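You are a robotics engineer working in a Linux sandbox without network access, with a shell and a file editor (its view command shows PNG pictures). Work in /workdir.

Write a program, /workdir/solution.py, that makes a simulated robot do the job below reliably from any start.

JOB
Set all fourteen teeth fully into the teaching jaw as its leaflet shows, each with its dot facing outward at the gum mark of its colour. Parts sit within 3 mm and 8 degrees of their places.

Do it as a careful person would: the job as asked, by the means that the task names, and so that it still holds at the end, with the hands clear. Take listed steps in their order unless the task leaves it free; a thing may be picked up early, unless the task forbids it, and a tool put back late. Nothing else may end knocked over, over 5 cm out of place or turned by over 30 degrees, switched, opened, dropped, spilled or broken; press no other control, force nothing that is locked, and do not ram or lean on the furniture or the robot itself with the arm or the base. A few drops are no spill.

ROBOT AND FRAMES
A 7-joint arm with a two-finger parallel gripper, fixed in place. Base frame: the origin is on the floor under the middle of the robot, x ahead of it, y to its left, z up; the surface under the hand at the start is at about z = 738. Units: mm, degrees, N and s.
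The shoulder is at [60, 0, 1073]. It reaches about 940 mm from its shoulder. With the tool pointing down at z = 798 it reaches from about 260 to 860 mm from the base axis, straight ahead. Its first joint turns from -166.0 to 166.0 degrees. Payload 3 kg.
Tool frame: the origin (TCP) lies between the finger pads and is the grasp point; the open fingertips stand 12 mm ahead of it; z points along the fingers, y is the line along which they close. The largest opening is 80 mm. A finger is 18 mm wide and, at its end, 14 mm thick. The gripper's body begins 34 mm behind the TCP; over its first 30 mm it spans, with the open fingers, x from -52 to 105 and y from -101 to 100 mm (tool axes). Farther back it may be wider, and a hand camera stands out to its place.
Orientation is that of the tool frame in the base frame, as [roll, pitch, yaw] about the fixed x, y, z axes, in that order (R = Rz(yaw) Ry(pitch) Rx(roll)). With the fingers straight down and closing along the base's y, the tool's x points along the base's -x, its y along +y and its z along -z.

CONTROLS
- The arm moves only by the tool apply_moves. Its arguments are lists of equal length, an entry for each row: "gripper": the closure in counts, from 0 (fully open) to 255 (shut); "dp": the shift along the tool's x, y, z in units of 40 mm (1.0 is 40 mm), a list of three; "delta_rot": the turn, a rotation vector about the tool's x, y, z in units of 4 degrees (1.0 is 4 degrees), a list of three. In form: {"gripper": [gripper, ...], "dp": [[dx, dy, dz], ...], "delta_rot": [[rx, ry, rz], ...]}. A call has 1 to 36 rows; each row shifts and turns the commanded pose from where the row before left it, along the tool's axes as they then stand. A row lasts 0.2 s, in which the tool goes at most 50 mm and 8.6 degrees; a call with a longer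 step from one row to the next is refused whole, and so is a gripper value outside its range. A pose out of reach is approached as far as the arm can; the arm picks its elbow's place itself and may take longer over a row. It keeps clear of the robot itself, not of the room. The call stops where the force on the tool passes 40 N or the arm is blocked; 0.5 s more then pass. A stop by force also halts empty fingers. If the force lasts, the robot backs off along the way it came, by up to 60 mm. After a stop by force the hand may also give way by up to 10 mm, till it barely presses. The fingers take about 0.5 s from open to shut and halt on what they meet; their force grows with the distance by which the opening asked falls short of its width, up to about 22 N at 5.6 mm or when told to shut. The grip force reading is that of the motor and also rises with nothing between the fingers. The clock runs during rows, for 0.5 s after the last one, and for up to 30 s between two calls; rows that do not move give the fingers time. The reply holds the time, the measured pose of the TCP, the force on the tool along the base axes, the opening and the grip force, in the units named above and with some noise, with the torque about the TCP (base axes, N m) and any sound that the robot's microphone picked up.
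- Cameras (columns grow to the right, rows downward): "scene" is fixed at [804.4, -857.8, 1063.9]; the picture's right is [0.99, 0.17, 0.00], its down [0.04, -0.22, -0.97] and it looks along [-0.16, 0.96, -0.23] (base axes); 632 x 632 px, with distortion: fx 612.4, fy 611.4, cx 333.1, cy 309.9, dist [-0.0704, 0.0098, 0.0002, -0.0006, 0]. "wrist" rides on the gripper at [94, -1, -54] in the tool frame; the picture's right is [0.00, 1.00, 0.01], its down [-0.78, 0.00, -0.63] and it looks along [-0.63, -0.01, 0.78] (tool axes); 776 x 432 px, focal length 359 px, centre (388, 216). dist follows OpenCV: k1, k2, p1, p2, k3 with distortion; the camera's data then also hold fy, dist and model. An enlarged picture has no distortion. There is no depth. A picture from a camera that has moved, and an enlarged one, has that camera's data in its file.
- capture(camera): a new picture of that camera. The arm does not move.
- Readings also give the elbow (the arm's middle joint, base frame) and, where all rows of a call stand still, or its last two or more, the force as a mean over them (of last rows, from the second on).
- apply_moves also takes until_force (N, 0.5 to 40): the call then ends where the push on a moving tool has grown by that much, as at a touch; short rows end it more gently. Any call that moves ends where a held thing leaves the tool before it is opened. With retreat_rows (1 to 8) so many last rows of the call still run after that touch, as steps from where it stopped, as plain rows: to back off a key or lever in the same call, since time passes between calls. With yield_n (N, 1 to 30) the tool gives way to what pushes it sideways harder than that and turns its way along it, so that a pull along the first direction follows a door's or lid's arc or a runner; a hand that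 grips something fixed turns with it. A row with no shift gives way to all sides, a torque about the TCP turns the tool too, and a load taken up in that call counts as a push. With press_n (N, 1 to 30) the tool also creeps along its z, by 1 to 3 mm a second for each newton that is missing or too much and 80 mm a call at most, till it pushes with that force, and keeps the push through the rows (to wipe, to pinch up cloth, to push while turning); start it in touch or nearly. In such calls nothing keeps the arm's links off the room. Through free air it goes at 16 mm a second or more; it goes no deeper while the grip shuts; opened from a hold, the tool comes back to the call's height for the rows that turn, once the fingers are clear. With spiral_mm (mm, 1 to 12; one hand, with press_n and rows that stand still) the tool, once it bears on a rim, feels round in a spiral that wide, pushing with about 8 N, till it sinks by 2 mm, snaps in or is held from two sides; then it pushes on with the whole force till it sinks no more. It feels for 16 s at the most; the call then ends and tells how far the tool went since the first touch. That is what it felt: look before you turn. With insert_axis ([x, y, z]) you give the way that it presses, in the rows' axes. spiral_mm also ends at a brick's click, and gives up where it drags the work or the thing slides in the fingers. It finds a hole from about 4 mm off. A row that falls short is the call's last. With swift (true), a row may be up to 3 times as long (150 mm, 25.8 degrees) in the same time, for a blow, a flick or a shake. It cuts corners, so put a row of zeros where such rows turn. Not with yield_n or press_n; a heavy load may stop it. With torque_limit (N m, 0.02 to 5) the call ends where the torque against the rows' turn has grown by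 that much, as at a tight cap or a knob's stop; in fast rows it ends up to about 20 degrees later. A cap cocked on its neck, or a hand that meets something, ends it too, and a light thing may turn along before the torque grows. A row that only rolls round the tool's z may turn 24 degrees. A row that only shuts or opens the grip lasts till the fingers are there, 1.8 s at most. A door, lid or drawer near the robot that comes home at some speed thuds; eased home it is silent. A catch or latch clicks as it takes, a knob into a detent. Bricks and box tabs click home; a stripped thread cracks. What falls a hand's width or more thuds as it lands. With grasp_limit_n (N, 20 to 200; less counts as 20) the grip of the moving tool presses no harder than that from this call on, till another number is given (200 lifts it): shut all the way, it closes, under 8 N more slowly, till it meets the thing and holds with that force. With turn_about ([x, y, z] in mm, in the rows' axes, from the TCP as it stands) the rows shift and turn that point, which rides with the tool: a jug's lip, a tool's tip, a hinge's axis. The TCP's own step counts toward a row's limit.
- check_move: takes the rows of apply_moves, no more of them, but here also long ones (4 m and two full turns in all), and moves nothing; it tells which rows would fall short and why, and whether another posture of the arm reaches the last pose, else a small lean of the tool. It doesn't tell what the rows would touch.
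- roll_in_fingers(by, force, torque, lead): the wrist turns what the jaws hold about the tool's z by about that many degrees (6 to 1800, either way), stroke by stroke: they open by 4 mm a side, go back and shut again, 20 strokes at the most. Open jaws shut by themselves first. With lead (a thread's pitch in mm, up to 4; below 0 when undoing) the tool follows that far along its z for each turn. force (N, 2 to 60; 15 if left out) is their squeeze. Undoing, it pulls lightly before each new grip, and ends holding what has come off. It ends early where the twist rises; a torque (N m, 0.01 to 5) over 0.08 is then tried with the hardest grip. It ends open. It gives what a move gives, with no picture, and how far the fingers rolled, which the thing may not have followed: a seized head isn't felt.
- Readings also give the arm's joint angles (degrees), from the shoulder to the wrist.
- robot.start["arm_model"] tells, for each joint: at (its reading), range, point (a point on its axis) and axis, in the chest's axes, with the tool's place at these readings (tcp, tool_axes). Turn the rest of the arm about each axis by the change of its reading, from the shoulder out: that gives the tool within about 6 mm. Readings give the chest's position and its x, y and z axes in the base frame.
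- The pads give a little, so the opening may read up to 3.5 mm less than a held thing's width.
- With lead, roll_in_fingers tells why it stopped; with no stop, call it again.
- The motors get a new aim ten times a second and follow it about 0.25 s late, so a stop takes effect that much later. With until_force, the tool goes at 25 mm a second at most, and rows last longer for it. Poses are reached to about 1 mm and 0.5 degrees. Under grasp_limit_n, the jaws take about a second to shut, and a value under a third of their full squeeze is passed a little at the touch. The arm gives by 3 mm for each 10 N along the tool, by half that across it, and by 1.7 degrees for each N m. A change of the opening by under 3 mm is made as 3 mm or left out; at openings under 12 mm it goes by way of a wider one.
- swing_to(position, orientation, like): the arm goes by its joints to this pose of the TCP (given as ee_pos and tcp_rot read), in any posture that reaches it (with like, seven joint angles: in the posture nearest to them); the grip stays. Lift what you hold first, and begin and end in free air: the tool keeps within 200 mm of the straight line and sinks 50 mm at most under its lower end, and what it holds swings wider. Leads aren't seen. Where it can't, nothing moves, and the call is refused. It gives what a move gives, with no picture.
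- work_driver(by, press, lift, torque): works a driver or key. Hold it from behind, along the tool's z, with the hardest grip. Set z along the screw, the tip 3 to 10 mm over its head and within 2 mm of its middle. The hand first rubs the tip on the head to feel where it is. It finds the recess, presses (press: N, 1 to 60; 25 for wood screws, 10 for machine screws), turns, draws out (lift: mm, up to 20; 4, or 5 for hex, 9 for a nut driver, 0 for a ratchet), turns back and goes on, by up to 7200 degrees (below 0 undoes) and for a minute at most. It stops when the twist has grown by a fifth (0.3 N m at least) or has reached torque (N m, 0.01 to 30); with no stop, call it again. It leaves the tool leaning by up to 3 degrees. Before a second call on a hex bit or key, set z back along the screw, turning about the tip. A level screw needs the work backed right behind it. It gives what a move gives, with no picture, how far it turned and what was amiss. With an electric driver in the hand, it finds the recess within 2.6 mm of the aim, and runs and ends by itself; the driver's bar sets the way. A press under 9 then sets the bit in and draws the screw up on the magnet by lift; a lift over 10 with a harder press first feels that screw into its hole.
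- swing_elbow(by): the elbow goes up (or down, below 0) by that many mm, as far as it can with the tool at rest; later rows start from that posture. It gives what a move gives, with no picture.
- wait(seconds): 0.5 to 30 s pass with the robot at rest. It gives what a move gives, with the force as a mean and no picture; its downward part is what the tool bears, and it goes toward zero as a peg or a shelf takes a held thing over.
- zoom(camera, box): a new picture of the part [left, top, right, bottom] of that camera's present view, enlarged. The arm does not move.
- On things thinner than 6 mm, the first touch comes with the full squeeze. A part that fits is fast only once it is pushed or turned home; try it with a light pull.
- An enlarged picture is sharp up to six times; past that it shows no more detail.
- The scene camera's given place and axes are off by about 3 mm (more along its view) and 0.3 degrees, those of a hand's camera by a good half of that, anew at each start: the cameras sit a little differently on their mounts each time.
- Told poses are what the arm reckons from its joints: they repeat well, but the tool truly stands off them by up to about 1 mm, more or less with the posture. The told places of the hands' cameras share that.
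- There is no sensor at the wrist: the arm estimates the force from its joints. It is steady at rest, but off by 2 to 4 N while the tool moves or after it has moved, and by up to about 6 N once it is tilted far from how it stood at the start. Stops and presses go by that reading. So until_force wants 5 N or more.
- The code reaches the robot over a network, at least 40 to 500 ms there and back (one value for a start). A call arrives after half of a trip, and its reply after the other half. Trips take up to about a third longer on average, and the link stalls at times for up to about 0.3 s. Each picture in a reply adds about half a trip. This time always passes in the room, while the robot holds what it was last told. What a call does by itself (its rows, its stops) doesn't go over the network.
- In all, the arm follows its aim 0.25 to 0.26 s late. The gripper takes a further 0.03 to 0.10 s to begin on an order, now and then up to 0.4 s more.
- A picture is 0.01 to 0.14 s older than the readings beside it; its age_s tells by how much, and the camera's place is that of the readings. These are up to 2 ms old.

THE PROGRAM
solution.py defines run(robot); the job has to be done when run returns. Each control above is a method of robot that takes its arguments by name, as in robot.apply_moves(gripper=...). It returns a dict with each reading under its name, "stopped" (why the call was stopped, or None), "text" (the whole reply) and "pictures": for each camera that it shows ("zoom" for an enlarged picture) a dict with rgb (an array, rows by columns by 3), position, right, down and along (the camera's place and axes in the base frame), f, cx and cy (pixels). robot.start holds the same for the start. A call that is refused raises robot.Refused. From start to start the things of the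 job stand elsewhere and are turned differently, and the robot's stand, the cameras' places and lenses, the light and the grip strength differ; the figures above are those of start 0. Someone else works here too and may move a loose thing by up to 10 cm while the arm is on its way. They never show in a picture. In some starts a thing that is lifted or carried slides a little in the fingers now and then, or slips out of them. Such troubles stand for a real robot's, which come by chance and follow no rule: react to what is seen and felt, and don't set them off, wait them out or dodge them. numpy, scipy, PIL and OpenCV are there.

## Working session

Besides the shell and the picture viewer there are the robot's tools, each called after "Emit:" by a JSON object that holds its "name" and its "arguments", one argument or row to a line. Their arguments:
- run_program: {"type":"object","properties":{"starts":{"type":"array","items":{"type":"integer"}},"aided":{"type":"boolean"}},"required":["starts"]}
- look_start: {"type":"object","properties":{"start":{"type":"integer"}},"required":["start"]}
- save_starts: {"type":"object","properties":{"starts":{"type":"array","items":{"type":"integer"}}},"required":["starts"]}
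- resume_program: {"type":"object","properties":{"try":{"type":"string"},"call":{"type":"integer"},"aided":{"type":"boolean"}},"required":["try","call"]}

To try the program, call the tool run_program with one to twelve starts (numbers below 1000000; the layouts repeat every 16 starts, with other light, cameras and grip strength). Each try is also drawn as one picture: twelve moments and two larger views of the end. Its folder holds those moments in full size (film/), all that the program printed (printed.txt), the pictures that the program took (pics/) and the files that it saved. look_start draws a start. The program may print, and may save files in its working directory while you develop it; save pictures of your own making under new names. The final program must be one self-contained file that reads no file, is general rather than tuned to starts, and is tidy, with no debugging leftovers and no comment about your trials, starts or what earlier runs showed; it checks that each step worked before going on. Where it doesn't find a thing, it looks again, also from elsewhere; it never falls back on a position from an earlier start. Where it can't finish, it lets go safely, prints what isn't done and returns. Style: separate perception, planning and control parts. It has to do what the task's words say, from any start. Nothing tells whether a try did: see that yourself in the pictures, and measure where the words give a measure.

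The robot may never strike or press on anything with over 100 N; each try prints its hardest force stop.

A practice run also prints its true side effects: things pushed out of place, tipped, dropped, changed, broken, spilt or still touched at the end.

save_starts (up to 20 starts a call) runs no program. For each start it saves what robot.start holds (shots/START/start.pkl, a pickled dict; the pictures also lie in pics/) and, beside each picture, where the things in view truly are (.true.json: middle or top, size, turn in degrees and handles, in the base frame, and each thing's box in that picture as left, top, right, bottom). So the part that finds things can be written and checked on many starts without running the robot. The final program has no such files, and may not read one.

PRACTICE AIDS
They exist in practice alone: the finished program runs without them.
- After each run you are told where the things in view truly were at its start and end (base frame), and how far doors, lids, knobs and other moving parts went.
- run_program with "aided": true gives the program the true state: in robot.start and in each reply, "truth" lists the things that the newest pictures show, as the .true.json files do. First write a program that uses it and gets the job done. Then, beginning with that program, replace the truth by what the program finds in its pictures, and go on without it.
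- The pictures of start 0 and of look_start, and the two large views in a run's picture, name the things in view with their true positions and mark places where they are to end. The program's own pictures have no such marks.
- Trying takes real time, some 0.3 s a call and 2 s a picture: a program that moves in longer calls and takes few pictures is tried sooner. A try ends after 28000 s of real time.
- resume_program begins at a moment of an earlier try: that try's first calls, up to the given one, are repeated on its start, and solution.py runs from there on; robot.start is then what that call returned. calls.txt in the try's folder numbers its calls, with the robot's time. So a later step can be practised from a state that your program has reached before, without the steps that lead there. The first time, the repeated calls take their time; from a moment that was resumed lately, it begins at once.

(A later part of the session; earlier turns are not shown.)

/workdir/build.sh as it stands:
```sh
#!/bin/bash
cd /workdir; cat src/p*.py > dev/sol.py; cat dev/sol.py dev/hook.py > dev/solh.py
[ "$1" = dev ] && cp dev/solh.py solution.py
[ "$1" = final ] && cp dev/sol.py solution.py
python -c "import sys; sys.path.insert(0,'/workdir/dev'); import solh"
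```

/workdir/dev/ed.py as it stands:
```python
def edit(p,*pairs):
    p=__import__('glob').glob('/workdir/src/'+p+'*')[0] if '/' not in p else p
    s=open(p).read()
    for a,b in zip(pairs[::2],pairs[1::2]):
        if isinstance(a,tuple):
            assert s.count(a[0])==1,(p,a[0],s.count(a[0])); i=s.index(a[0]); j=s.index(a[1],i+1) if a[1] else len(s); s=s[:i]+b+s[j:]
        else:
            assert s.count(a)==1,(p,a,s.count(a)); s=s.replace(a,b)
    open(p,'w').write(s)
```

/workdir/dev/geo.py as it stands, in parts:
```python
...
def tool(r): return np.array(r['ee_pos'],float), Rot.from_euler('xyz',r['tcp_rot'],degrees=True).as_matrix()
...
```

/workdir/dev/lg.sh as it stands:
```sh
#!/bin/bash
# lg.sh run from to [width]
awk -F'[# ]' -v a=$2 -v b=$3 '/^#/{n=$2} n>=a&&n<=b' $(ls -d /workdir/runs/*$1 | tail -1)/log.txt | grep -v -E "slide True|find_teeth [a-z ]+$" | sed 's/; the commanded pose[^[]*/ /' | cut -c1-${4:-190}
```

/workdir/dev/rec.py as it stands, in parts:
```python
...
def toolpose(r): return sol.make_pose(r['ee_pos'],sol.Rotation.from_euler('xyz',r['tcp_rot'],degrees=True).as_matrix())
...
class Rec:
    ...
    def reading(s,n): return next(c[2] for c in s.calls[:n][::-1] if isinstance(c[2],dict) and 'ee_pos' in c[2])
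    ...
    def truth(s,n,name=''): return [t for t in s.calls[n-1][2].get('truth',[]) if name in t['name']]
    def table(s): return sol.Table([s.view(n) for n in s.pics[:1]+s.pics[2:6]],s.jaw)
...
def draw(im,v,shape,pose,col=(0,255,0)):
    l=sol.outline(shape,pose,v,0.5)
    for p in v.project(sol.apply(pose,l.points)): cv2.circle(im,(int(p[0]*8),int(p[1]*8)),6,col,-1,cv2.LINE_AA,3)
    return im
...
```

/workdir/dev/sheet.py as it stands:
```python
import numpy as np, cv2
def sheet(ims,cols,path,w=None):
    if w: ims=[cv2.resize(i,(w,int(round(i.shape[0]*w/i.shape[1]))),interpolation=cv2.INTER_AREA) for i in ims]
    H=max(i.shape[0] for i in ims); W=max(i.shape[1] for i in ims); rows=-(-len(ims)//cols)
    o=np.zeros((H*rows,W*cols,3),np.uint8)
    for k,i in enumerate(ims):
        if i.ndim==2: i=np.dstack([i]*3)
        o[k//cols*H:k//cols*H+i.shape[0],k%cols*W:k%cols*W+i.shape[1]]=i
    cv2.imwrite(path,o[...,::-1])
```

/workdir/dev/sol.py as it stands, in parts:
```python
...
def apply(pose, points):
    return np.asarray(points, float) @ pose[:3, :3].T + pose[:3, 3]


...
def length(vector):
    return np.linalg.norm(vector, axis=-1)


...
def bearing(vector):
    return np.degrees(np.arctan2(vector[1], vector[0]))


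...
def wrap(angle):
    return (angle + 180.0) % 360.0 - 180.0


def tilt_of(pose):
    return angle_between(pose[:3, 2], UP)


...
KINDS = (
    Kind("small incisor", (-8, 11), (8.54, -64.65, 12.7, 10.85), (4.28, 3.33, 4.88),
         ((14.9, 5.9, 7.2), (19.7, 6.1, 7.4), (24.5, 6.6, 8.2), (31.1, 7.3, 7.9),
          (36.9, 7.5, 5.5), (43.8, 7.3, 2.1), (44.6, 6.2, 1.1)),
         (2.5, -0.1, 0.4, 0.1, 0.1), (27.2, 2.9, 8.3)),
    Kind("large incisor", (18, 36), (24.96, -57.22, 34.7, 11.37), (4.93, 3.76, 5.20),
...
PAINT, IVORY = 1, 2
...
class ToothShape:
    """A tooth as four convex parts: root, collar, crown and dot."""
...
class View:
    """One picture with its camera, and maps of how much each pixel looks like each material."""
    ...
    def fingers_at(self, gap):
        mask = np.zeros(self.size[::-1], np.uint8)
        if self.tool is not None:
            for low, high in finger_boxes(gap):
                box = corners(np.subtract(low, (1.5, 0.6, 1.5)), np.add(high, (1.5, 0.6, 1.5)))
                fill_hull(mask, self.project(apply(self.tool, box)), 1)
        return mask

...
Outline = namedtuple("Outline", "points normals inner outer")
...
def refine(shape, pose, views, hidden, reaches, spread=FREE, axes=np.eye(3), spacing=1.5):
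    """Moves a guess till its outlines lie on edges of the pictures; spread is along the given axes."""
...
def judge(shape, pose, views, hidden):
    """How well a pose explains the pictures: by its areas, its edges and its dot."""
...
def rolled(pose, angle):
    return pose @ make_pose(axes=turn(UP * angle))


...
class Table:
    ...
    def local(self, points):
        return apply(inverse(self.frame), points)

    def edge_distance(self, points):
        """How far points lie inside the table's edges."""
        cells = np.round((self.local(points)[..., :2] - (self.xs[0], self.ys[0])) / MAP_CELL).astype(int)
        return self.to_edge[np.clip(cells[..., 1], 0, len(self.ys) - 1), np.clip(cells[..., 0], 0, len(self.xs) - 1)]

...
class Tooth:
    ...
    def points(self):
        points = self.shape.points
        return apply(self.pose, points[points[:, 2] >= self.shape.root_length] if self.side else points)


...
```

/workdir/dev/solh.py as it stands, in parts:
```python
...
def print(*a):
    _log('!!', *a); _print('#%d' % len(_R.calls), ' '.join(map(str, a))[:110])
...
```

```bash
cd /workdir && export OMP_NUM_THREADS=1; cat > dev/t_slip.py <<'E'
import sys; sys.path.insert(0,'dev')
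from rec import *
for d in sys.argv[1:]:
    r=Rec(d); T=None
    for i,c in enumerate(r.calls):
        if isinstance(c[2],dict) and 'left the tool' in str(c[2].get('stopped')):
            T=T or r.table(); p=np.array(c[2]['ee_pos']); a=r.reading(i)['ee_pos']
            name=re.findall(r'_plan (\w+ ?[a-z]*) h',r.log[:r.log.index('#%d apply'%(i+1))])[-1]
            n=[k for k in r.pics if k>i][:6]; ts={tuple(t['centre']) for k in n for t in r.truth(k,name)}
            print(d,i+1,name,'from',T.local(a),'left at',T.local(p),'edge %.0f'%T.edge_distance(p),'front',T.ys[T.top.any(1).argmax()],'feet',np.median(T.feet),[T.local(t) for t in ts if sol.length(np.subtract(t,p)[:2])<250],c[2]['stopped'][:18],'of',len(c[1]['dp']))
E
python dev/t_slip.py 010_start13 011_start19 011_start21 011_start25; grep -i -A6 "side effect" runs/011_start19/printed.txt | head; cat runs/011_start19/printed.txt | head -20
```

```text
010_start13 352 large molar from [127.5 -95.9  17.4] left at [ 72.4 -98.9  94.9] edge 94 front -190.0 feet 137.0 [array([ 242.7, -165.7,   13.3]), array([-67.8,  28.3,  36.3])] stopped in row 6:  of 20
010_start13 414 large molar from [ 230.6 -160.2   17.2] left at [  28.7 -138.9   70.6] edge 54 front -190.0 feet 137.0 [array([ 133.9, -143.5,   19.3]), array([-67.8,  28.3,  36.3])] stopped in row 29: of 36
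011_start19 308 large premolar from [-143.6  -82.1   14.3] left at [323.9 -97.8 119.1] edge 98 front -194.0 feet 147.0 [] stopped in row 23: of 33
011_start21 350 small premolar from [-148.    98.2   30.2] left at [-103.3   88.3   69.6] edge 242 front -152.0 feet 145.0 [array([-173.5,  110.5,    7.1])] stopped in row 4:  of 29
011_start25 439 small molar from [-191.3  -25.3   39.9] left at [-173.3  -19.7  119.7] edge 190 front -208.0 feet 147.0 [array([-145.2,    3.3,   14.6])] stopped in row 5:  of 30
011_start25 540 small molar from [-145.2    8.5   29.5] left at [195.  -68.4 118.1] edge 142 front -208.0 feet 147.0 [array([138.2,  -9.1,  18.6])] stopped in row 18: of 33
#308 Setback: a large premolar has slipped out of the fingers.
#763 Not done; not in the jaw: large premolar.
calls 763 pics 202 real 1169 robot 1039
```

```bash
cd /workdir && dev/lg.sh 011_start21 225 300 175| grep -v "find_teeth\|swing_to\|apply_moves"; echo; dev/lg.sh 011_start27 205 280 175 | grep -v "find_teeth\|swing_to\|apply_moves"
```

```text
#225 fit_seated s1.41 c0.60 p+0.54 foot[-0.0 -0.3 0.1] mid[0.0 0.2 0.1] rot[-1.0 0.1 -0.5] [334.7 503.4 788.4] t1 y-84 ERR[-0.3 0.4 0.4] t0 y+1
#231 locate n2 s1.80 c0.89 p+0.58 lead 0.31 [325.1 653.6 773.0] t0 y-151 ERR[0.1 -0.4 0.0] t0 y+1
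#233 _plan canine h28 phi90 pitch+0 w21.3 open+14 -> 1 tilt0 toolpitch-0
#235 still_there True [0.2 0.2] s1.71 c0.87 p+0.65 [325.1 653.6 773.0] t0 y-151 ERR[0.1 -0.4 0.0] t0 y+1
#241 fit_held s1.45 c0.78 p+0.46 foot[-0.3 0.2 0.0] mid[-0.2 -0.1 0.0] rot[-0.7 -0.3 -0.0] gap 19.8 [388.7 464.2 844.6] t1 y2 ERR[1.7 0.2 1.6] t0 y+7
#242 jaw_in [0.26 -0.03 -0.00]
#245 slide False err [1.0 -0.2 14.9] F [-1.2 -1.2 1.4]
#249 fit_held s1.55 c0.81 p+0.53 foot[0.0 0.3 0.2] mid[0.4 0.2 0.2] rot[-0.2 -0.8 -0.1] gap 19.6 [388.8 464.2 844.6] t1 y2 ERR[0.8 -0.8 0.6] t2 y+12
#250 jaw_in [0.31 0.24 -0.00]
#253 slide False err [0.1 0.2 15.5] F [-0.5 -1.6 2.0]
#257 fit_held s1.49 c0.79 p+0.49 foot[-0.0 -0.3 -0.3] mid[0.0 -0.3 -0.3] rot[-0.0 -0.1 -0.1] gap 19.6 [388.4 463.6 845.0] t0 y2 ERR[1.4 -0.4 1.0] t2 y+12
#258 jaw_in [0.19 -0.10 0.01]
#261 slide False err [0.4 0.1 15.8] F [-1.1 -1.5 1.6]
!! Setback: the canine does not go in.
#266 fit_held s1.52 c0.80 p+0.51 foot[-0.1 0.3 -0.0] mid[-0.0 0.3 -0.0] rot[0.0 -0.0 -0.0] gap 19.6 [665.4 189.9 792.3] t0 y-40 ERR[0.4 -1.1 1.3] t3 y+12
#293 locate n2 s1.84 c0.88 p+0.62 lead 0.31 [576.0 452.0 772.8] t0 y-6 ERR[-0.0 -0.0 -0.2] t0 y+1
#295 _plan canine h28 phi90 pitch+6 w21.3 open+14 -> 1 tilt0 toolpitch+6
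#297 still_there True [0.1 -0.3] s1.75 c0.87 p+0.69 [576.0 452.0 772.8] t0 y-6 ERR[-0.0 -0.0 -0.2] t0 y+1

#210 locate n2 s1.78 c0.84 p+0.59 lead 0.33 [770.7 -143.6 776.0] t0 y-170 ERR[-0.3 0.4 -1.0] t0 y+1
#212 _plan canine h28 phi90 pitch+0 w22.1 open+14 -> -1 tilt0 toolpitch-0
#214 still_there True [0.1 -0.1] s1.61 c0.84 p+0.58 [770.7 -143.6 776.0] t0 y-170 ERR[-0.3 0.4 -1.0] t0 y+1
#220 fit_held s1.57 c0.78 p+0.57 foot[-0.2 0.9 -0.0] mid[-0.1 0.3 -0.0] rot[-1.3 -0.2 0.1] gap 20.8 [461.6 161.6 845.5] t1 y-91 ERR[-0.4 -0.4 0.5] t1 y+5
#221 jaw_in [-0.45 -0.09 0.00]
#224 slide False err [-0.0 -0.7 15.1] F [-1.9 -0.3 1.7]
#228 fit_held s1.59 c0.78 p+0.60 foot[-0.3 -0.1 -0.5] mid[0.0 -0.2 -0.5] rot[-0.1 -0.7 0.1] gap 20.8 [463.4 163.1 845.3] t1 y-91 ERR[-0.6 -0.9 0.3] t0 y+5
#229 jaw_in [-0.45 -0.23 0.00]
#232 slide False err [0.5 -0.2 15.9] F [-1.7 1.0 1.0]
#236 fit_held s1.53 c0.77 p+0.54 foot[0.2 -0.2 -0.0] mid[0.4 -0.2 -0.0] rot[0.0 -0.4 0.1] gap 20.8 [463.2 163.4 845.3] t0 y-91 ERR[-0.8 -1.6 0.3] t1 y+4
#237 jaw_in [-0.42 -0.16 -0.00]
#240 slide False err [-0.0 0.1 14.7] F [1.2 2.1 0.3]
!! Setback: the canine does not go in.
#246 fit_held s1.63 c0.80 p+0.62 foot[-0.0 -0.2 -0.3] mid[-0.1 -0.0 -0.3] rot[0.4 0.2 0.0] gap 20.8 [253.0 385.3 789.0] t1 y-60 ERR[-0.0 -1.7 1.0] t2 y+4
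```

```bash
cd /workdir && cat src/p4*; cat dev/t_held.py dev/t_show.py
```

```text
# =============================================================================================
# Perception: the pose of one tooth
# =============================================================================================

Outline = namedtuple("Outline", "points normals inner outer")
Fit = namedtuple("Fit", "pose score cover edge")

# How far a pose may be expected to differ from its guess: three shifts, three turns.
FREE = (15, 15, 15, 40, 40, 40)
STANDING = (15, 15, 8, 0.01, 0.01, 40)
NUDGED = (10, 10, 0.01, 0.01, 0.01, 0.01)
GRIPPED = (0.4, 0.4, 0.4, 1.5, 0.6, 0.6)
SLID = (2, 0.5, 2, 1.5, 4, 1)
SWUNG = (6, 1, 6, 15, 20, 10)
SOCKETED = (0.15, 0.15, 8, 1, 1, 2)


def depth_inside(polygon, normals, pixels):
    """How far pixels lie inside a convex polygon (below 0 outside)."""
    return ((polygon * normals).sum(1) - pixels @ normals.T).min(1)


def outline(shape, pose, view, spacing):
    """Points (tooth frame) on the edges that the tooth shows, with the labels on both sides."""
    hulls = []
    for part in shape.back_to_front(apply(inverse(pose), view.eye)):
        pixels = view.project(apply(pose, part.points))
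        order = cv2.convexHull(pixels.astype(np.float32), returnPoints=False)[:, 0]
        sides = pixels[np.roll(order, -1)] - pixels[order]
        hulls.append((part, order, pixels[order], unit(sides[:, ::-1] * [1, -1]), length(sides)))
    step = spacing * view.pixels_per_mm(pose[:3, 3])
    found = []
    for rank, (part, order, _, normals, lengths) in enumerate(hulls):
        ends = np.cumsum(lengths)
        along = np.arange(step / 2, ends[-1], step)
        side = np.searchsorted(ends, along)
        rest = ((ends[side] - along) / lengths[side])[:, None]
        points = part.points[order[side]] * rest + part.points[np.roll(order, -1)[side]] * (1 - rest)
        beyond = view.project(apply(pose, points)) + normals[side] * 0.25 * step / spacing
        outer, seen = np.zeros(len(points), int), np.ones(len(points), bool)
        for other_rank, (other, _, polygon, other_normals, _) in enumerate(hulls):
            if other_rank != rank:
                depth = depth_inside(polygon, other_normals, beyond)
                if other_rank < rank:
                    outer[depth > 0] = other.label
                else:
                    seen &= depth < -0.6 * step / spacing
        seen &= outer != part.label
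        found.append((points[seen], normals[side][seen], np.full(seen.sum(), part.label), outer[seen]))
    return Outline(*map(np.concatenate, zip(*found)))


def find_edges(view, kind, line, pixels, reach, hidden):
    """For each outline point, the offset (pixels) to the likeliest edge within reach, and its weight."""
    step = max(0.7, reach / 10)
    count = int(np.ceil(reach / step))
    offsets = np.arange(-count - 4, count + 5) * step
    probes = pixels[:, None] + offsets[:, None] * line.normals[:, None]
    colour = np.log(sample(view.rgb, probes) + 20)
    paint, ivory = sample(view.paint(kind), probes), sample(view.ivory, probes)
    own = np.where((line.inner == PAINT)[:, None], paint, np.where((line.outer == PAINT)[:, None], 1 - paint, ivory))

    def window(values, shift):
        return values[:, 4 + shift:values.shape[1] - 4 + shift]

    before, slope, after = (length(window(colour, k + 1) - window(colour, k - 1)) for k in (-1, 0, 1))
    drop = sum(window(own, -k) - window(own, k) for k in (2, 3, 4)) / 3
    merit = (slope >= before) * (slope >= after) * slope ** 2 / (slope ** 2 + 0.12 ** 2) * np.maximum(0.25 + drop, 0)
    best = (merit * np.exp(-0.7 * (offsets[4:-4] / reach) ** 2)).argmax(1)
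    before, slope, after, merit = (a[np.arange(len(best)), best] for a in (before, slope, after, merit))
    peak = np.clip(0.5 * (after - before) / np.maximum(2 * slope - before - after, 1e-6), -0.5, 0.5)
    offset = offsets[4 + best] + peak * step
    ends = np.stack([pixels, pixels + offset[:, None] * line.normals], 1)
    visible = sample(hidden, ends, 1).max(1) == 0
    return offset, np.minimum(merit, 1.0) * visible, visible


def refine(shape, pose, views, hidden, reaches, spread=FREE, axes=np.eye(3), spacing=1.5):
    """Moves a guess till its outlines lie on edges of the pictures; spread is along the given axes."""
    guess = pose
    stiffness = np.kron(np.eye(2), axes.T) / np.array(spread, float)[:, None]
    for reach in reaches:
        pivot = apply(pose, shape.middle)
        rows, gaps, weights, widths = [], [], [], []
        for view, mask in zip(views, hidden):
            line = outline(shape, pose, view, spacing)
            if not len(line.points):
                continue
            points, zoom = apply(pose, line.points), view.pixels_per_mm(pivot)
            pixels = view.project(points)
            span = max(reach, 2.0 / zoom)
            offset, weight, _ = find_edges(view, shape.kind, line, pixels, span * zoom, mask)
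            pull = np.c_[line.normals, -((pixels - view.centre) * line.normals).sum(1) / view.f] @ view.pose[:3, :3].T
            rows.append(np.c_[pull, np.radians(np.cross(points - pivot, pull))])
            gaps.append(offset * view.depth(points) / view.f)
            widths.append(np.full(len(points), 0.3 * span))
            weights.append(weight)
        if not rows:
            break
        rows, gaps, weights, widths = map(np.concatenate, (rows, gaps, weights, widths))
        strayed = np.r_[pivot - apply(guess, shape.middle), turn_vector(pose[:3, :3] @ guess[:3, :3].T)]
        prior, move = stiffness.T @ stiffness, np.zeros(6)
        for slack in (3.0, 1.5, 1.0):
            trust = weights / (1 + ((gaps - rows @ move) / (slack * widths)) ** 2) ** 2 / (4 * widths ** 2 + 0.1)
            move = np.linalg.solve((rows.T * trust) @ rows + prior, rows.T @ (trust * gaps) - prior @ strayed)
        pose = shifted(turned(pose, turn(move[3:]), pivot), move[:3])
    return pose


class Patch:
    """A square of a picture around a point, with what each cell gains as paint or as ivory."""

    def __init__(self, view, kind, centre, half, cell, hidden):
        self.view, self.cell = view, cell
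        self.size = 2 * int(half / cell) + 1
        self.step = cell * view.pixels_per_mm(centre)
        self.origin = view.project(centre) - self.size // 2 * self.step
        pixels = self.origin + self.step * np.dstack(np.meshgrid(*[np.arange(self.size)] * 2))
        paint, ivory = sample(view.paint(kind), pixels), sample(view.ivory, pixels)
        self.seen = np.float32(sample(hidden, pixels, 1) == 0)
        self.gains = {PAINT: 2.5 * (paint - 0.4) * self.seen, IVORY: (ivory - 0.4 - paint) * self.seen}

    def cells(self, points):
        return (self.view.project(points) - self.origin) / self.step

    def labels(self, shape, pose):
        labels = np.zeros((self.size, self.size), np.uint8)
        for part in shape.back_to_front(apply(inverse(pose), self.view.eye)):
            fill_hull(labels, self.cells(apply(pose, part.points)), part.label)
        return labels

    def cover(self, shape, pose):
        """What the tooth gains in this pose, and the most that it could (mm^2)."""
        labels = self.labels(shape, pose)
        gained = sum(gain[labels == label].sum() for label, gain in self.gains.items())
        most = 1.5 * self.seen[labels == PAINT].sum() + 0.6 * self.seen[labels == IVORY].sum()
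        return np.array([gained, most]) * self.cell ** 2

    def sweep(self, shape, pose, shifts):
        """What the tooth gains for each shift of this pose (mm^2)."""
        labels, middle = self.labels(shape, pose), apply(pose, shape.middle)
        gained = sum(cv2.filter2D(gain, -1, np.float32(labels == label), borderType=cv2.BORDER_CONSTANT)
                     for label, gain in self.gains.items())
        return sample(gained, self.cells(middle + shifts) - self.cells(middle) + self.size // 2) * self.cell ** 2


AXIS_GUESSES = [turn(UP * heading) @ turn((0, tilt, 0)) for tilt, count in ((0, 1), (25, 8), (55, 14), (85, 16), (180, 1))
                for heading in np.arange(count) * 360 / count]


def rough_poses(shape, near, reach, views, hidden, floor):
    """The likeliest places and axes of a tooth whose middle is within reach of a point, best first."""
    patches = [Patch(view, shape.kind, near, 0.6 * shape.height + reach, 1.0, mask) for view, mask in zip(views, hidden)]
    steps, lifts = np.arange(-reach, reach + 0.1, 1.5), np.arange(-1.5, 36, 2.0)
    shifts = plane_grid(np.eye(4), steps, steps).reshape(1, -1, 3) + lifts[:, None, None] * UP
    found = []
    for axes in AXIS_GUESSES:
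        pose = make_pose(near - axes @ shape.middle, axes)
        pose = shifted(pose, UP * (floor - apply(pose, shape.points)[:, 2].min()))
        gained = np.mean([np.maximum(patch.sweep(shape, pose, shifts), 0) for patch in patches], 0)
        gained = gained * (1 - 0.003 * np.abs(shifts[..., 2]))
        found.append((gained.max(), shifted(pose, shifts.reshape(-1, 3)[gained.argmax()])))
    found.sort(key=lambda entry: -entry[0])
    return [pose for gained, pose in found[:3] if gained > max(0.9 * found[0][0], 40)]


def dot_evidence(shape, pose, view, hidden):
    """Up to 1 where the picture shows the dot as the pose has it, down to -1 where it should and doesn't."""
    middle = shape.dot.points[:16].mean(0)
    rim = shape.dot.points[:16] - middle
    facing = -unit(apply(inverse(pose), view.eye) - middle)[1]
    pixels = view.project(apply(pose, np.array([middle + 0.5 * rim, middle + 1.6 * rim + (0, 0.6, 0)])))
    if facing < 0.2 or sample(hidden, pixels, 1)[0].any():
        return 0.0
    inside, around = sample(view.rgb, pixels).min(2)
    return ramp(facing, 0.2, 0.45) * (2 * ramp(np.percentile(inside, 70) / (np.median(around) + 1), 0.85, 0.6) - 1)


def judge(shape, pose, views, hidden):
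    """How well a pose explains the pictures: by its areas, its edges and its dot."""
    middle = apply(pose, shape.middle)
    areas, edges, dots = np.array([0.0, 20.0]), [0.0], []
    for view, mask in zip(views, hidden):
        zoom = view.pixels_per_mm(middle)
        areas += Patch(view, shape.kind, middle, 0.65 * shape.height, max(0.3, 0.5 / zoom), mask).cover(shape, pose)
        dots.append(dot_evidence(shape, pose, view, mask))
        line = outline(shape, pose, view, 1.0)
        if len(line.points):
            width = 0.3 * zoom + 0.5
            pixels = view.project(apply(pose, line.points))
            offset, weight, visible = find_edges(view, shape.kind, line, pixels, 3 * width, mask)
            edges.extend((weight * np.exp(-0.5 * (offset / width) ** 2))[visible])
    cover, dot = areas[0] / areas[1], max(dots) if max(dots) > 0.3 else min(dots)
    return Fit(pose, cover + np.mean(edges) + 0.15 * dot, cover, np.mean(edges))


def presence(fit):
    """Above 0 for a real tooth. Card and shadow may have a tooth's colours, but not its edges."""
    return fit.edge + 0.3 * fit.cover - 0.45


def settle(shape, pose, views, hidden, reaches):
    """Refines a pose; a tooth that is nearly upright stands on its foot."""
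    pose = refine(shape, pose, views, hidden, reaches[:-1], STANDING if tilt_of(pose) < 0.5 else FREE)
    if tilt_of(pose) > 7:
        return refine(shape, pose, views, hidden, reaches[-1:])
    pose = turned(pose, least_turn(pose[:3, 2], UP), apply(pose, shape.middle))
    return refine(shape, pose, views, hidden, reaches[-2:], STANDING)


def rolled(pose, angle):
    return pose @ make_pose(axes=turn(UP * angle))


def locate(shape, near, reach, views, hidden, floor, rolls=12):
    """Fits of a tooth near a point, one for each way round that it might be turned, best first."""
    def fitted(pose):
        return judge(shape, settle(shape, pose, views, hidden, (3, 2, 1.2, 0.7)), views, hidden)

    guesses = [fitted(rolled(pose, angle)) for pose in rough_poses(shape, near, reach, views, hidden, floor)
               for angle in (0, 90)]
    if not guesses:
        return []
    best = max(guesses, key=lambda fit: fit.score)
    if best.cover < 0.15:
        return []
    fits = [best] + [fitted(rolled(best.pose, angle)) for angle in np.arange(1, rolls) * 360 / rolls]
    return sorted(fits, key=lambda fit: -fit.score)


def lead_of(fits):
    """By how much the best fit beats those that are turned another way."""
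    rivals = [fit.score for fit in fits if angle_between(fit.pose[:3, 1], fits[0].pose[:3, 1]) > 25]
    return fits[0].score - max(rivals, default=0.0)


def paint_spots(view, shape, hidden, level):
    """Where the paint of a tooth's kind shows next to ivory: places on the given level, and areas."""
    spots = []
    for pixel, area in blobs((view.paint(shape.kind) > 0.5) & (hidden == 0), 8):
        point = view.on_level(pixel, level)
        zoom = view.pixels_per_mm(point) * shape.scale
        low, high = (np.maximum(pixel + way * 20 * zoom, 0).astype(int) for way in (-1, 1))
        ivory = view.ivory[low[1]:high[1], low[0]:high[0]].sum()
        if 25 < area / zoom ** 2 < 1500 and ivory / zoom ** 2 > 50:
            spots.append((point, area / zoom ** 2))
    return spots


import sys; sys.path.insert(0,'dev')
from rec import *
from sol import *
out=[]
for name in sys.argv[1:]:
    r=Rec(name); fits=pickle.load(open(r.dir+'/fits.pkl','rb')); bias=np.zeros(3); prev=None
    for tag,n,k,p,q in fits[:200]:
        sh=ToothShape(KINDS[k],r.jaw.scale)
        if tag=='inspect': continue
        t=[t for t in r.truth(n,sh.kind.name) if length(apply(p,sh.middle)-t['centre'])<8]
        if tag=='still_there' and t: bias=apply(p,sh.middle)-t[0]['centre']
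        first=prev=='still_there'; prev=tag
        if tag!='fit_held' or not first or tilt_of(p)>10: continue
        v=r.view(n); ax=v.tool[:3,:3]; H=[v.fingers_at(v.gap+4)]
        kept=judge(sh,refine(sh,p,[v],H,(2,1.2,.7),GRIPPED,ax),[v],H)
        f=judge(sh,refine(sh,p,[v],H,(3,2,1.2,.7,.7,.5),(2,.5,2,1.5,4,.6),ax,0.7),[v],H)
        d=lambda q:'%s %4.1f'%(((q-p)[:3,3]@ax),(turn_vector(q[:3,:3]@p[:3,:3].T)@ax)[1])
        print(name[4:],n,k,'kept %.2f'%kept.score,'free %+.2f'%(f.score-kept.score),d(f.pose),'true',(np.array(t[0]['centre'])+bias-apply(p,sh.middle))@ax if t else '',t[0]['tilt'] if t else '')
import sys; sys.path.insert(0,'dev')
from rec import *
r=Rec(sys.argv[1]); fits=pickle.load(open(r.dir+'/fits.pkl','rb'))
ims=[]
for n in map(int,sys.argv[2:]):
    v=r.view(n); e=[f for f in fits if f[1]==n and f[0]!='inspect']
    im=img(v)
    if e:
        tag,_,k,p,q=e[0]; sh=sol.ToothShape(sol.KINDS[k],r.jaw.scale)
        if tag=='fit_seated': sh=sh.without_root()
        d=draw(im.copy(),v,sh,p,(255,255,0))
        if q is not None: d=draw(d,v,sh,q)
        ims+=[mask(d,v.fingers),(np.dstack([v.paint(sh.kind),v.ivory,v.ivory])*255).astype(np.uint8)]
    else: ims+=[im,(np.dstack([v.ivory]*3)*255).astype(np.uint8)]
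sheet(ims,2,'pics/a.png',560)
```

```bash
cd /workdir && export OMP_NUM_THREADS=1; cat > dev/mkheld.py <<'E'
import sys; sys.path.insert(0,'dev')
from rec import *
from sol import *
out=[]
for d in sorted(glob.glob('runs/01[0-9]*')):
    name=d[5:]; r=Rec(name); fits=pickle.load(open(r.dir+'/fits.pkl','rb'))
    for tag,n,k,p,q in fits:
        if tag!='fit_held' or tilt_of(p)>10: continue
        sh=ToothShape(KINDS[k],r.jaw.scale)
        t=[t for t in r.truth(n,sh.kind.name) if length(apply(p,sh.middle)-t['centre'])<8]
        if not t: continue
        rd=r.reading(n); tool=toolpose(rd)
        out.append(dict(run=name,n=n,k=k,scale=r.jaw.scale,guess=p,got=q,truth=t[0],pic=r.calls[n-1][2]['pictures']['zoom'],corr=r.corr,gains=r.gains,tool=tool,gap=rd['finger_gap'],bl=abs(tool[:3,1]@p[:3,1])>.98))
pickle.dump(out,open('dev/held.pkl','wb')); print(len(out))
E
python dev/mkheld.py; cat > dev/t_yaw.py <<'E'
import sys; sys.path.insert(0,'dev')
from rec import *
from sol import *
D=[e for e in pickle.load(open('dev/held.pkl','rb')) if e['bl']]
def view(e): return View(dict(e['pic'],rgb=cv2.imdecode(e['pic']['rgb'],1)),e['corr'],e['gains'],e['tool'],e['gap'])
if __name__=='__main__':
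  res=[]
  for e in D:
    sh=ToothShape(KINDS[e['k']],e['scale']); v=view(e); ax=v.tool[:3,:3]; H=[v.fingers_at(v.gap+4)]; p=e['guess']
    f=refine(sh,p,[v],H,(3,2,1.2,.7,.7,.5,.5),(2,.5,2,1.5,4,8),ax,0.7)
    sg=np.sign(ax[:,1]@p[:3,1])
    res.append((e['k'],sg*wrap(e['truth']['yaw']-bearing(p[:3,0])),sg*wrap(e['truth']['yaw']-bearing(f[:3,0])),e['run'],e['n']))
  for k in range(7):
    a=np.array([r[1:3] for r in res if r[0]==k]); print(k,len(a),'guess err mean %.1f sd %.1f | free mean %.1f sd %.1f max %.1f'%(a[:,0].mean(),a[:,0].std(),a[:,1].mean(),a[:,1].std(),np.abs(a[:,1]).max()),[(r[3][9:],r[4],round(r[1]),round(r[2])) for r in res if r[0]==k and max(abs(r[1]),abs(r[2]))>3.5])
E
python dev/t_yaw.py
```

```text
261
0 40 guess err mean -0.4 sd 2.9 | free mean 1.0 sd 2.3 max 11.0 [('0', 75, 5, 4), ('0', 500, 4, 3), ('0', 809, 6, 4), ('16', 151, -13, -11), ('25', 96, -4, 1)]
1 29 guess err mean -0.2 sd 1.9 | free mean 1.0 sd 1.3 max 3.6 [('15', 137, -4, 0), ('16', 348, -4, 1), ('21', 184, 4, 4), ('21', 192, 4, 4), ('25', 194, -6, -1)]
2 36 guess err mean 1.7 sd 3.7 | free mean 3.1 sd 3.4 max 13.8 [('10', 211, 0, 4), ('13', 187, 2, 4), ('15', 211, 1, 5), ('2', 342, 0, 6), ('21', 241, 7, 5), ('21', 249, 12, 14), ('21', 257, 12, 14), ('21', 266, 12, 14), ('27', 220, 5, 2), ('27', 228, 5, 2), ('27', 236, 4, 2), ('27', 246, 4, 2)]
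3 47 guess err mean -0.2 sd 0.8 | free mean 1.8 sd 1.5 max 5.0 [('7', 298, 1, 5), ('19', 260, 1, 4), ('21', 434, -4, -5)]
4 31 guess err mean -0.0 sd 0.6 | free mean 1.0 sd 0.8 max 2.6 []
5 26 guess err mean 0.0 sd 0.5 | free mean 0.4 sd 0.8 max 2.5 []
6 28 guess err mean 0.1 sd 0.7 | free mean 0.0 sd 0.8 max 2.4 []
```

```bash
cd /workdir && export OMP_NUM_THREADS=1; cat > dev/t_yaw2.py <<'E'
import sys; sys.path.insert(0,'dev')
from t_yaw import *
ims=[]
for a in sys.argv[1:]:
    run,n=a.split(':'); e=[e for e in D if e['run'].endswith('start'+run) and e['n']==int(n)][0]
    sh=ToothShape(KINDS[e['k']],e['scale']); v=view(e); ax=v.tool[:3,:3]; H=[v.fingers_at(v.gap+4)]; p=e['guess']
    p=rolled(p,wrap(e['truth']['yaw']-bearing(p[:3,0])))
    f=refine(sh,p,[v],H,(3,2,1.2,.7,.7,.5,.5),(2,.5,2,1.5,4,.01),ax,0.7)
    print(a,judge(sh,f,[v],H)[1:],judge(sh,e['got'],[v],H)[1:])
    ims+=[img(v)[:,240:540],draw(img(v),v,sh,f)[:,240:540]]
sheet(ims,6,'pics/a.png',300)
E
python dev/t_yaw2.py 21:241 21:249 2:342 27:220 16:151 0:809
```

```text
21:241 (np.float64(1.535604334509554), np.float64(0.8031358374790843), np.float64(0.7324684970304697)) (np.float64(1.4401908940815307), np.float64(0.7701709481607286), np.float64(0.670019945920802))
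21:249 (np.float64(1.6249421047182413), np.float64(0.8217154931068752), np.float64(0.8032266116113661)) (np.float64(1.5512352148770545), np.float64(0.8061488064342116), np.float64(0.7450864084428428))
2:342 (np.float64(1.5123273294367494), np.float64(0.8351467303866157), np.float64(0.6771805990501338)) (np.float64(1.5075375688398434), np.float64(0.8455683531033217), np.float64(0.6619692157365216))
27:220 (np.float64(1.6073562871509397), np.float64(0.7832006188136186), np.float64(0.8241556683373212)) (np.float64(1.5904315386424668), np.float64(0.7783009425124071), np.float64(0.8121305961300596))
16:151 (np.float64(0.8518530316958299), np.float64(0.38179511340886096), np.float64(0.4700579182869689)) (np.float64(0.9046590207474425), np.float64(0.4018970238039703), np.float64(0.5027619969434722))
0:809 (np.float64(1.3565843424199195), np.float64(0.6593570481220985), np.float64(0.697227294297821)) (np.float64(1.279246343956813), np.float64(0.6396161780836814), np.float64(0.6396301658731314))
```

View /workdir/pics/a.png

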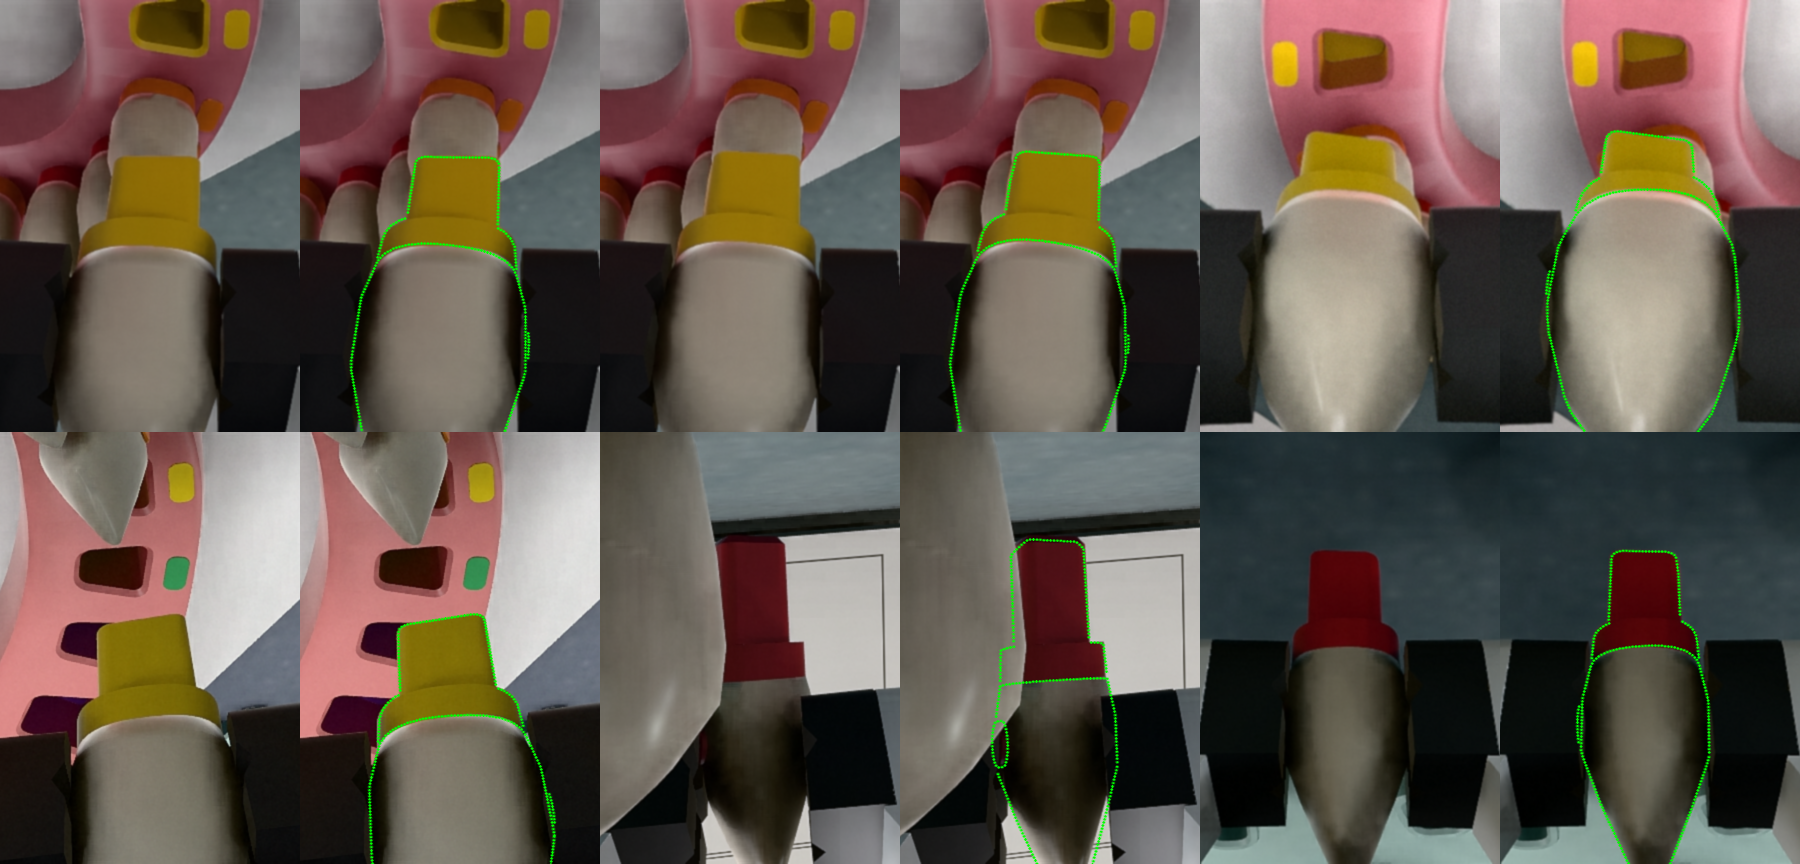

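```bash
cd /workdir && export OMP_NUM_THREADS=1; cat > dev/t_yaw3.py <<'E'
import sys; sys.path.insert(0,'dev')
from t_yaw import *
import sol
orig=sol.outline
def mk(mode):
    def o(shape,pose,view,spacing):
        l=orig(shape,pose,view,spacing)
        keep={'all':np.ones(len(l.points),bool),'paint':(l.inner==PAINT)|(l.outer==PAINT),'base':l.inner==PAINT,'root':l.points[:,2]<shape.root_length-.5}[mode]
        return Outline(*(a[keep] for a in l))
    return o
for mode in sys.argv[1:]:
  sol.outline=mk(mode); res=[]
  for e in D:
    if e['k']>3: continue
    sh=ToothShape(KINDS[e['k']],e['scale']); v=view(e); ax=v.tool[:3,:3]; H=[v.fingers_at(v.gap+4)]; p=e['guess']
    fs=[judge(sh,refine(sh,rolled(e['got'],a),[v],H,(1.5,1,.7,.5,.5),(1,.5,1,1.5,2,10),ax,0.4),[v],H) for a in (0,-8,8)]
    f=max(fs,key=lambda f:f.edge).pose
    sg=np.sign(ax[:,1]@p[:3,1])
    res.append((e['k'],sg*wrap(e['truth']['yaw']-bearing(p[:3,0])),sg*wrap(e['truth']['yaw']-bearing(f[:3,0])),e['run'],e['n']))
  print(mode)
  for k in range(4):
    a=np.array([r[1:3] for r in res if r[0]==k]); print(k,len(a),'free mean %.1f sd %.1f max %.1f'%(a[:,1].mean(),a[:,1].std(),np.abs(a[:,1]).max()),[(r[3][9:],r[4],round(r[1]),round(r[2])) for r in res if r[0]==k and max(abs(r[1]),abs(r[2]))>3.5])
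E
python dev/t_yaw3.py all paint > /tmp/o1 & python dev/t_yaw3.py base root > /tmp/o2; wait; cat /tmp/o1 /tmp/o2
```

```text
all
0 40 free mean 0.7 sd 4.5 max 20.3 [('0', 75, 5, 3), ('0', 189, -1, 6), ('0', 249, 1, 5), ('0', 500, 4, 0), ('0', 809, 6, 0), ('10', 97, 3, -5), ('13', 72, -1, 7), ('7', 96, 1, 8), ('16', 151, -13, -20), ('16', 237, -2, -8), ('22', 145, 0, 7), ('25', 96, -4, 1), ('25', 121, 1, -4)]
1 29 free mean 1.6 sd 2.0 max 6.3 [('13', 141, 2, 6), ('15', 137, -4, 1), ('7', 142, 1, 5), ('16', 348, -4, 1), ('19', 135, -1, 6), ('21', 184, 4, 1), ('21', 192, 4, 1), ('22', 172, 0, 4), ('25', 194, -6, 1), ('27', 141, -1, 5)]
2 36 free mean 2.9 sd 2.3 max 10.5 [('10', 211, 0, 4), ('13', 164, 1, 9), ('2', 342, 0, 7), ('7', 208, 1, 5), ('21', 241, 7, 4), ('21', 249, 12, 5), ('21', 257, 12, 5), ('21', 266, 12, 4), ('25', 218, 2, 10), ('25', 244, -1, 7), ('27', 220, 5, 2), ('27', 228, 5, 2), ('27', 236, 4, 0), ('27', 246, 4, 1)]
3 47 free mean 2.2 sd 1.7 max 5.4 [('10', 258, 1, 4), ('10', 363, 0, 4), ('10', 437, 0, 4), ('10', 558, 0, 5), ('10', 593, 0, 4), ('13', 233, 0, 5), ('7', 298, 1, 5), ('19', 260, 1, 4), ('21', 434, -4, -3), ('25', 269, 0, 5)]
paint
0 40 free mean -0.1 sd 4.0 max 20.0 [('0', 75, 5, 1), ('0', 500, 4, 0), ('0', 809, 6, 1), ('10', 97, 3, -5), ('15', 83, -3, -6), ('2', 92, 1, 4), ('16', 151, -13, -20), ('16', 237, -2, -9), ('25', 96, -4, 2)]
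1 29 free mean 2.1 sd 1.9 max 6.1 [('13', 141, 2, 6), ('15', 137, -4, 1), ('2', 140, -1, 5), ('7', 142, 1, 6), ('16', 348, -4, 5), ('21', 184, 4, 3), ('21', 192, 4, 1), ('22', 172, 0, 4), ('25', 194, -6, 2), ('27', 141, -1, 5), ('30', 187, 0, 4)]
2 36 free mean 1.6 sd 1.4 max 6.1 [('2', 342, 0, 6), ('7', 208, 1, 4), ('21', 241, 7, 2), ('21', 249, 12, 3), ('21', 257, 12, 3), ('21', 266, 12, 2), ('27', 220, 5, 2), ('27', 228, 5, 2), ('27', 236, 4, -1), ('27', 246, 4, 1)]
3 47 free mean 1.0 sd 1.5 max 5.6 [('7', 306, 1, 6), ('21', 434, -4, -4)]
base
0 40 free mean -0.2 sd 4.0 max 19.2 [('0', 75, 5, 0), ('0', 500, 4, 2), ('0', 809, 6, 1), ('10', 97, 3, -5), ('16', 151, -13, -19), ('16', 237, -2, -9), ('16', 261, -1, 8), ('25', 96, -4, 1)]
1 29 free mean 0.3 sd 1.9 max 4.2 [('15', 137, -4, 1), ('7', 142, 1, 4), ('16', 348, -4, 4), ('19', 135, -1, -4), ('21', 184, 4, 1), ('21', 192, 4, 1), ('25', 194, -6, 1), ('30', 187, 0, 4)]
2 36 free mean 0.8 sd 1.6 max 5.9 [('2', 342, 0, 6), ('7', 208, 1, 4), ('21', 241, 7, 2), ('21', 249, 12, 2), ('21', 257, 12, 3), ('21', 266, 12, 2), ('27', 220, 5, -1), ('27', 228, 5, -1), ('27', 236, 4, -1), ('27', 246, 4, 1)]
3 47 free mean 0.8 sd 1.2 max 3.6 [('21', 434, -4, -4)]
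root
0 40 free mean -0.1 sd 3.9 max 20.2 [('0', 75, 5, 0), ('0', 500, 4, -1), ('0', 809, 6, 0), ('10', 97, 3, 5), ('13', 95, 1, 4), ('16', 151, -13, -20), ('16', 237, -2, -9), ('25', 96, -4, 1)]
1 29 free mean 0.2 sd 1.3 max 3.2 [('15', 137, -4, 1), ('16', 348, -4, 1), ('21', 184, 4, 2), ('21', 192, 4, 1), ('25', 194, -6, 0)]
2 36 free mean 0.5 sd 1.2 max 3.8 [('21', 241, 7, 2), ('21', 249, 12, 2), ('21', 257, 12, 3), ('21', 266, 12, 2), ('24', 233, 0, -4), ('27', 220, 5, 0), ('27', 228, 5, -1), ('27', 236, 4, -1), ('27', 246, 4, 1)]
3 47 free mean 0.4 sd 1.1 max 3.6 [('21', 434, -4, -4)]
```

```bash
cd /workdir && export OMP_NUM_THREADS=1; python - <<'E'
import sys; sys.path.insert(0,'dev')
from ed import edit
edit('p4','axes=np.eye(3), spacing=1.5):\n    """Moves a guess till its outlines lie on edges of the pictures; spread is along the given axes."""',
 'axes=np.eye(3), spacing=1.5, up_to=np.inf):\n    """Moves a guess till its outlines, up to a height, lie on edges of the pictures; spread is along the given axes."""',
 'weights.append(weight)','weights.append(weight * (line.points[:, 2] < up_to))')
E
./build.sh; cat > dev/t_yaw3.py <<'E'
import sys; sys.path.insert(0,'dev')
from t_yaw import *
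for mode in sys.argv[1:]:
  res=[]; sp,reach=eval(mode)
  for e in D:
    sh=ToothShape(KINDS[e['k']],e['scale']); v=view(e); ax=v.tool[:3,:3]; H=[v.fingers_at(v.gap+4)]; p=e['guess']
    f=refine(sh,e['got'],[v],H,reach,sp,p[:3,:3],0.3,sh.root_length-.5)
    sg=np.sign(ax[:,1]@p[:3,1])
    res.append((e['k'],sg*wrap(e['truth']['yaw']-bearing(p[:3,0])),sg*wrap(e['truth']['yaw']-bearing(f[:3,0])),e['run'],e['n'],(f-e['got'])[:3,3]@ax))
  print(mode,'foot shift',np.round(np.mean([r[5] for r in res],0),2).tolist(),np.round(np.std([r[5] for r in res],0),2).tolist())
  for k in range(7):
    a=np.array([r[1:3] for r in res if r[0]==k]); print(k,len(a),'free mean %.1f sd %.1f max %.1f'%(a[:,1].mean(),a[:,1].std(),np.abs(a[:,1]).max()),[(r[3][9:],r[4],round(r[1]),round(r[2])) for r in res if r[0]==k and abs(r[2])>3.5])
E
python dev/t_yaw3.py "(.15,.3,.15,.3,.3,4),(1.5,1,.7,.5,.5)" > /tmp/o1 & python dev/t_yaw3.py "(.3,.3,.3,.5,.5,6),(1.5,1,.7,.5,.5,.5)" > /tmp/o2; wait; cat /tmp/o1 /tmp/o2
```

```text
(.15,.3,.15,.3,.3,4),(1.5,1,.7,.5,.5) foot shift [-0.04, 0.0, -0.03] [0.07, 0.07, 0.04]
0 40 free mean -0.1 sd 3.0 max 16.4 [('0', 809, 6, 4), ('10', 97, 3, 6), ('16', 151, -13, -16)]
1 29 free mean -0.1 sd 1.6 max 3.9 [('15', 137, -4, -4)]
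2 36 free mean 1.7 sd 3.8 max 14.4 [('21', 241, 7, 4), ('21', 249, 12, 14), ('21', 257, 12, 14), ('21', 266, 12, 14)]
3 47 free mean 0.2 sd 0.9 max 3.6 [('21', 434, -4, -4)]
4 31 free mean -0.2 sd 0.6 max 1.5 []
5 26 free mean -0.1 sd 0.6 max 1.3 []
6 28 free mean -0.2 sd 0.5 max 1.4 []
(.3,.3,.3,.5,.5,6),(1.5,1,.7,.5,.5,.5) foot shift [-0.03, -0.0, -0.04] [0.1, 0.08, 0.07]
0 40 free mean 0.1 sd 2.5 max 12.6 [('10', 97, 3, 6), ('16', 151, -13, -13)]
1 29 free mean -0.1 sd 1.5 max 3.8 [('15', 137, -4, -4)]
2 36 free mean 1.6 sd 3.9 max 14.7 [('21', 249, 12, 14), ('21', 257, 12, 14), ('21', 266, 12, 15)]
3 47 free mean 0.1 sd 0.9 max 3.6 [('21', 434, -4, -4)]
4 31 free mean -0.1 sd 0.7 max 2.1 []
5 26 free mean -0.1 sd 0.6 max 1.1 []
6 28 free mean -0.2 sd 0.5 max 1.4 []
```

```bash
cd /workdir && dev/lg.sh 011_start16 136 270 175| grep -v "find_teeth\|swing_to\|apply_moves"; grep -c "16.*slide False" runs/011_start16/log.txt; grep -h "slide False" runs/011*/log.txt | awk '{gsub(/[\[\]]/,""); if ($7>9) print}' | wc -l
```

```text
#141 locate n2 s1.45 c0.59 p+0.59 lead 0.14 [684.1 93.4 745.7] t86 y-116 ERR[0.1 0.4 0.7] t86 y+3
#143 _plan small incisor h33 phi82 pitch+45 w16.3 open+14 -> [684 93] tilt0 toolpitch-41
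#145 still_there True [0.4 -0.5] s1.61 c0.70 p+0.67 [684.1 93.4 745.7] t86 y-116 ERR[0.1 0.4 0.7] t86 y+3
#151 fit_held s0.89 c0.40 p+0.16 foot[-3.5 0.7 2.4] mid[-1.5 0.1 0.9] rot[-1.5 -6.2 0.5] gap 13.4 [685.6 94.5 780.3] t6 y41 ERR[0.6 -0.5 1.3] t2 y+14
#163 locate n2 s0.44 c0.19 p-0.15 lead 0.01 [695.8 98.8 742.6] t98 y-62 ERR[-18.2 -15.2 -2.4] t88 y-22
!! Setback: a small incisor is not where it was.
#184 locate n2 s1.48 c0.66 p+0.51 lead 0.24 [714.3 113.9 745.2] t88 y-40 ERR[0.3 -0.1 0.2] t88 y+0
#186 _plan small incisor h28 phi68 pitch+0 w16.5 open+14 -> [617 -71] tilt85 toolpitch-2
#188 still_there True [-0.1 0.1] s1.78 c0.89 p+0.71 [714.3 113.9 745.2] t88 y-40 ERR[0.3 -0.1 0.2] t88 y+0
#194 fit_held s1.55 c0.76 p+0.57 foot[-0.1 0.2 -0.2] mid[-0.1 0.1 -0.1] rot[0.1 0.2 0.2] gap 14.3 [634.7 -83.4 764.7] t86 y-115 ERR[-0.3 -0.4 0.7] t86 y+0
#206 locate n2 s1.83 c0.83 p+0.65 lead 0.28 [636.5 -83.7 744.9] t87 y-119 ERR[0.5 -0.7 -0.1] t88 y+1
#208 _plan small incisor h28 phi67 pitch+0 w16.5 open+14 -> [617 -71] tilt85 toolpitch-2
#210 still_there True [0.3 -0.2] s1.70 c0.84 p+0.66 [636.5 -83.7 744.9] t87 y-119 ERR[0.5 -0.7 -0.1] t88 y+1
#216 fit_held s1.57 c0.76 p+0.59 foot[0.6 0.6 -0.7] mid[0.5 0.4 0.4] rot[0.2 2.7 0.6] gap 14.1 [635.9 -83.5 764.4] t88 y-121 ERR[-0.1 -0.5 0.4] t87 y-1
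#218 slide False err [-0.1 0.1 0.7] F [-0.4 0.6 1.7]
#226 locate n2 s1.76 c0.78 p+0.62 lead 0.24 [634.8 -85.3 745.1] t86 y-103 ERR[-0.2 -0.3 0.1] t86 y-1
#228 _plan small incisor h33 phi80 pitch-20 w16.5 open+14 -> [636 -84] tilt0 toolpitch+66
#230 still_there True [0.3 0.2] s1.39 c0.69 p+0.46 [634.8 -85.3 745.1] t86 y-103 ERR[-0.2 -0.3 0.1] t86 y-1
#237 fit_held s0.91 c0.47 p+0.13 foot[0.0 0.1 0.0] mid[0.0 0.1 0.0] rot[0.1 -0.0 0.1] gap 14.4 [636.0 -83.4 779.7] t0 y20 ERR[-0.0 -0.4 -0.3] t1 y-1
#250 locate n2 s1.89 c0.86 p+0.69 lead 0.38 [635.6 -83.8 761.4] t0 y21 ERR[0.6 0.2 0.4] t0 y+0
#252 _plan small incisor h28 phi90 pitch+0 w16.4 open+14 -> -1 tilt0 toolpitch+0
#254 still_there True [-0.0 -0.1] s1.74 c0.83 p+0.71 [635.6 -83.8 761.4] t0 y21 ERR[0.6 0.2 0.4] t0 y+0
#261 fit_held s1.39 c0.68 p+0.46 foot[0.3 -0.2 0.3] mid[0.3 -0.3 0.3] rot[-0.2 -0.0 0.0] gap 15.1 [482.5 200.7 831.9] t0 y-147 ERR[0.5 -0.3 -0.1] t0 y+1
#262 jaw_in [-0.20 -0.25 0.00]
#268 fit_seated s1.13 c0.57 p+0.29 foot[0.0 0.2 0.3] mid[-0.0 -0.2 0.3] rot[1.1 -0.1 -0.7] [481.8 200.8 778.5] t1 y-148 ERR[0.8 -0.2 0.5] t0 y-1
0
10
```

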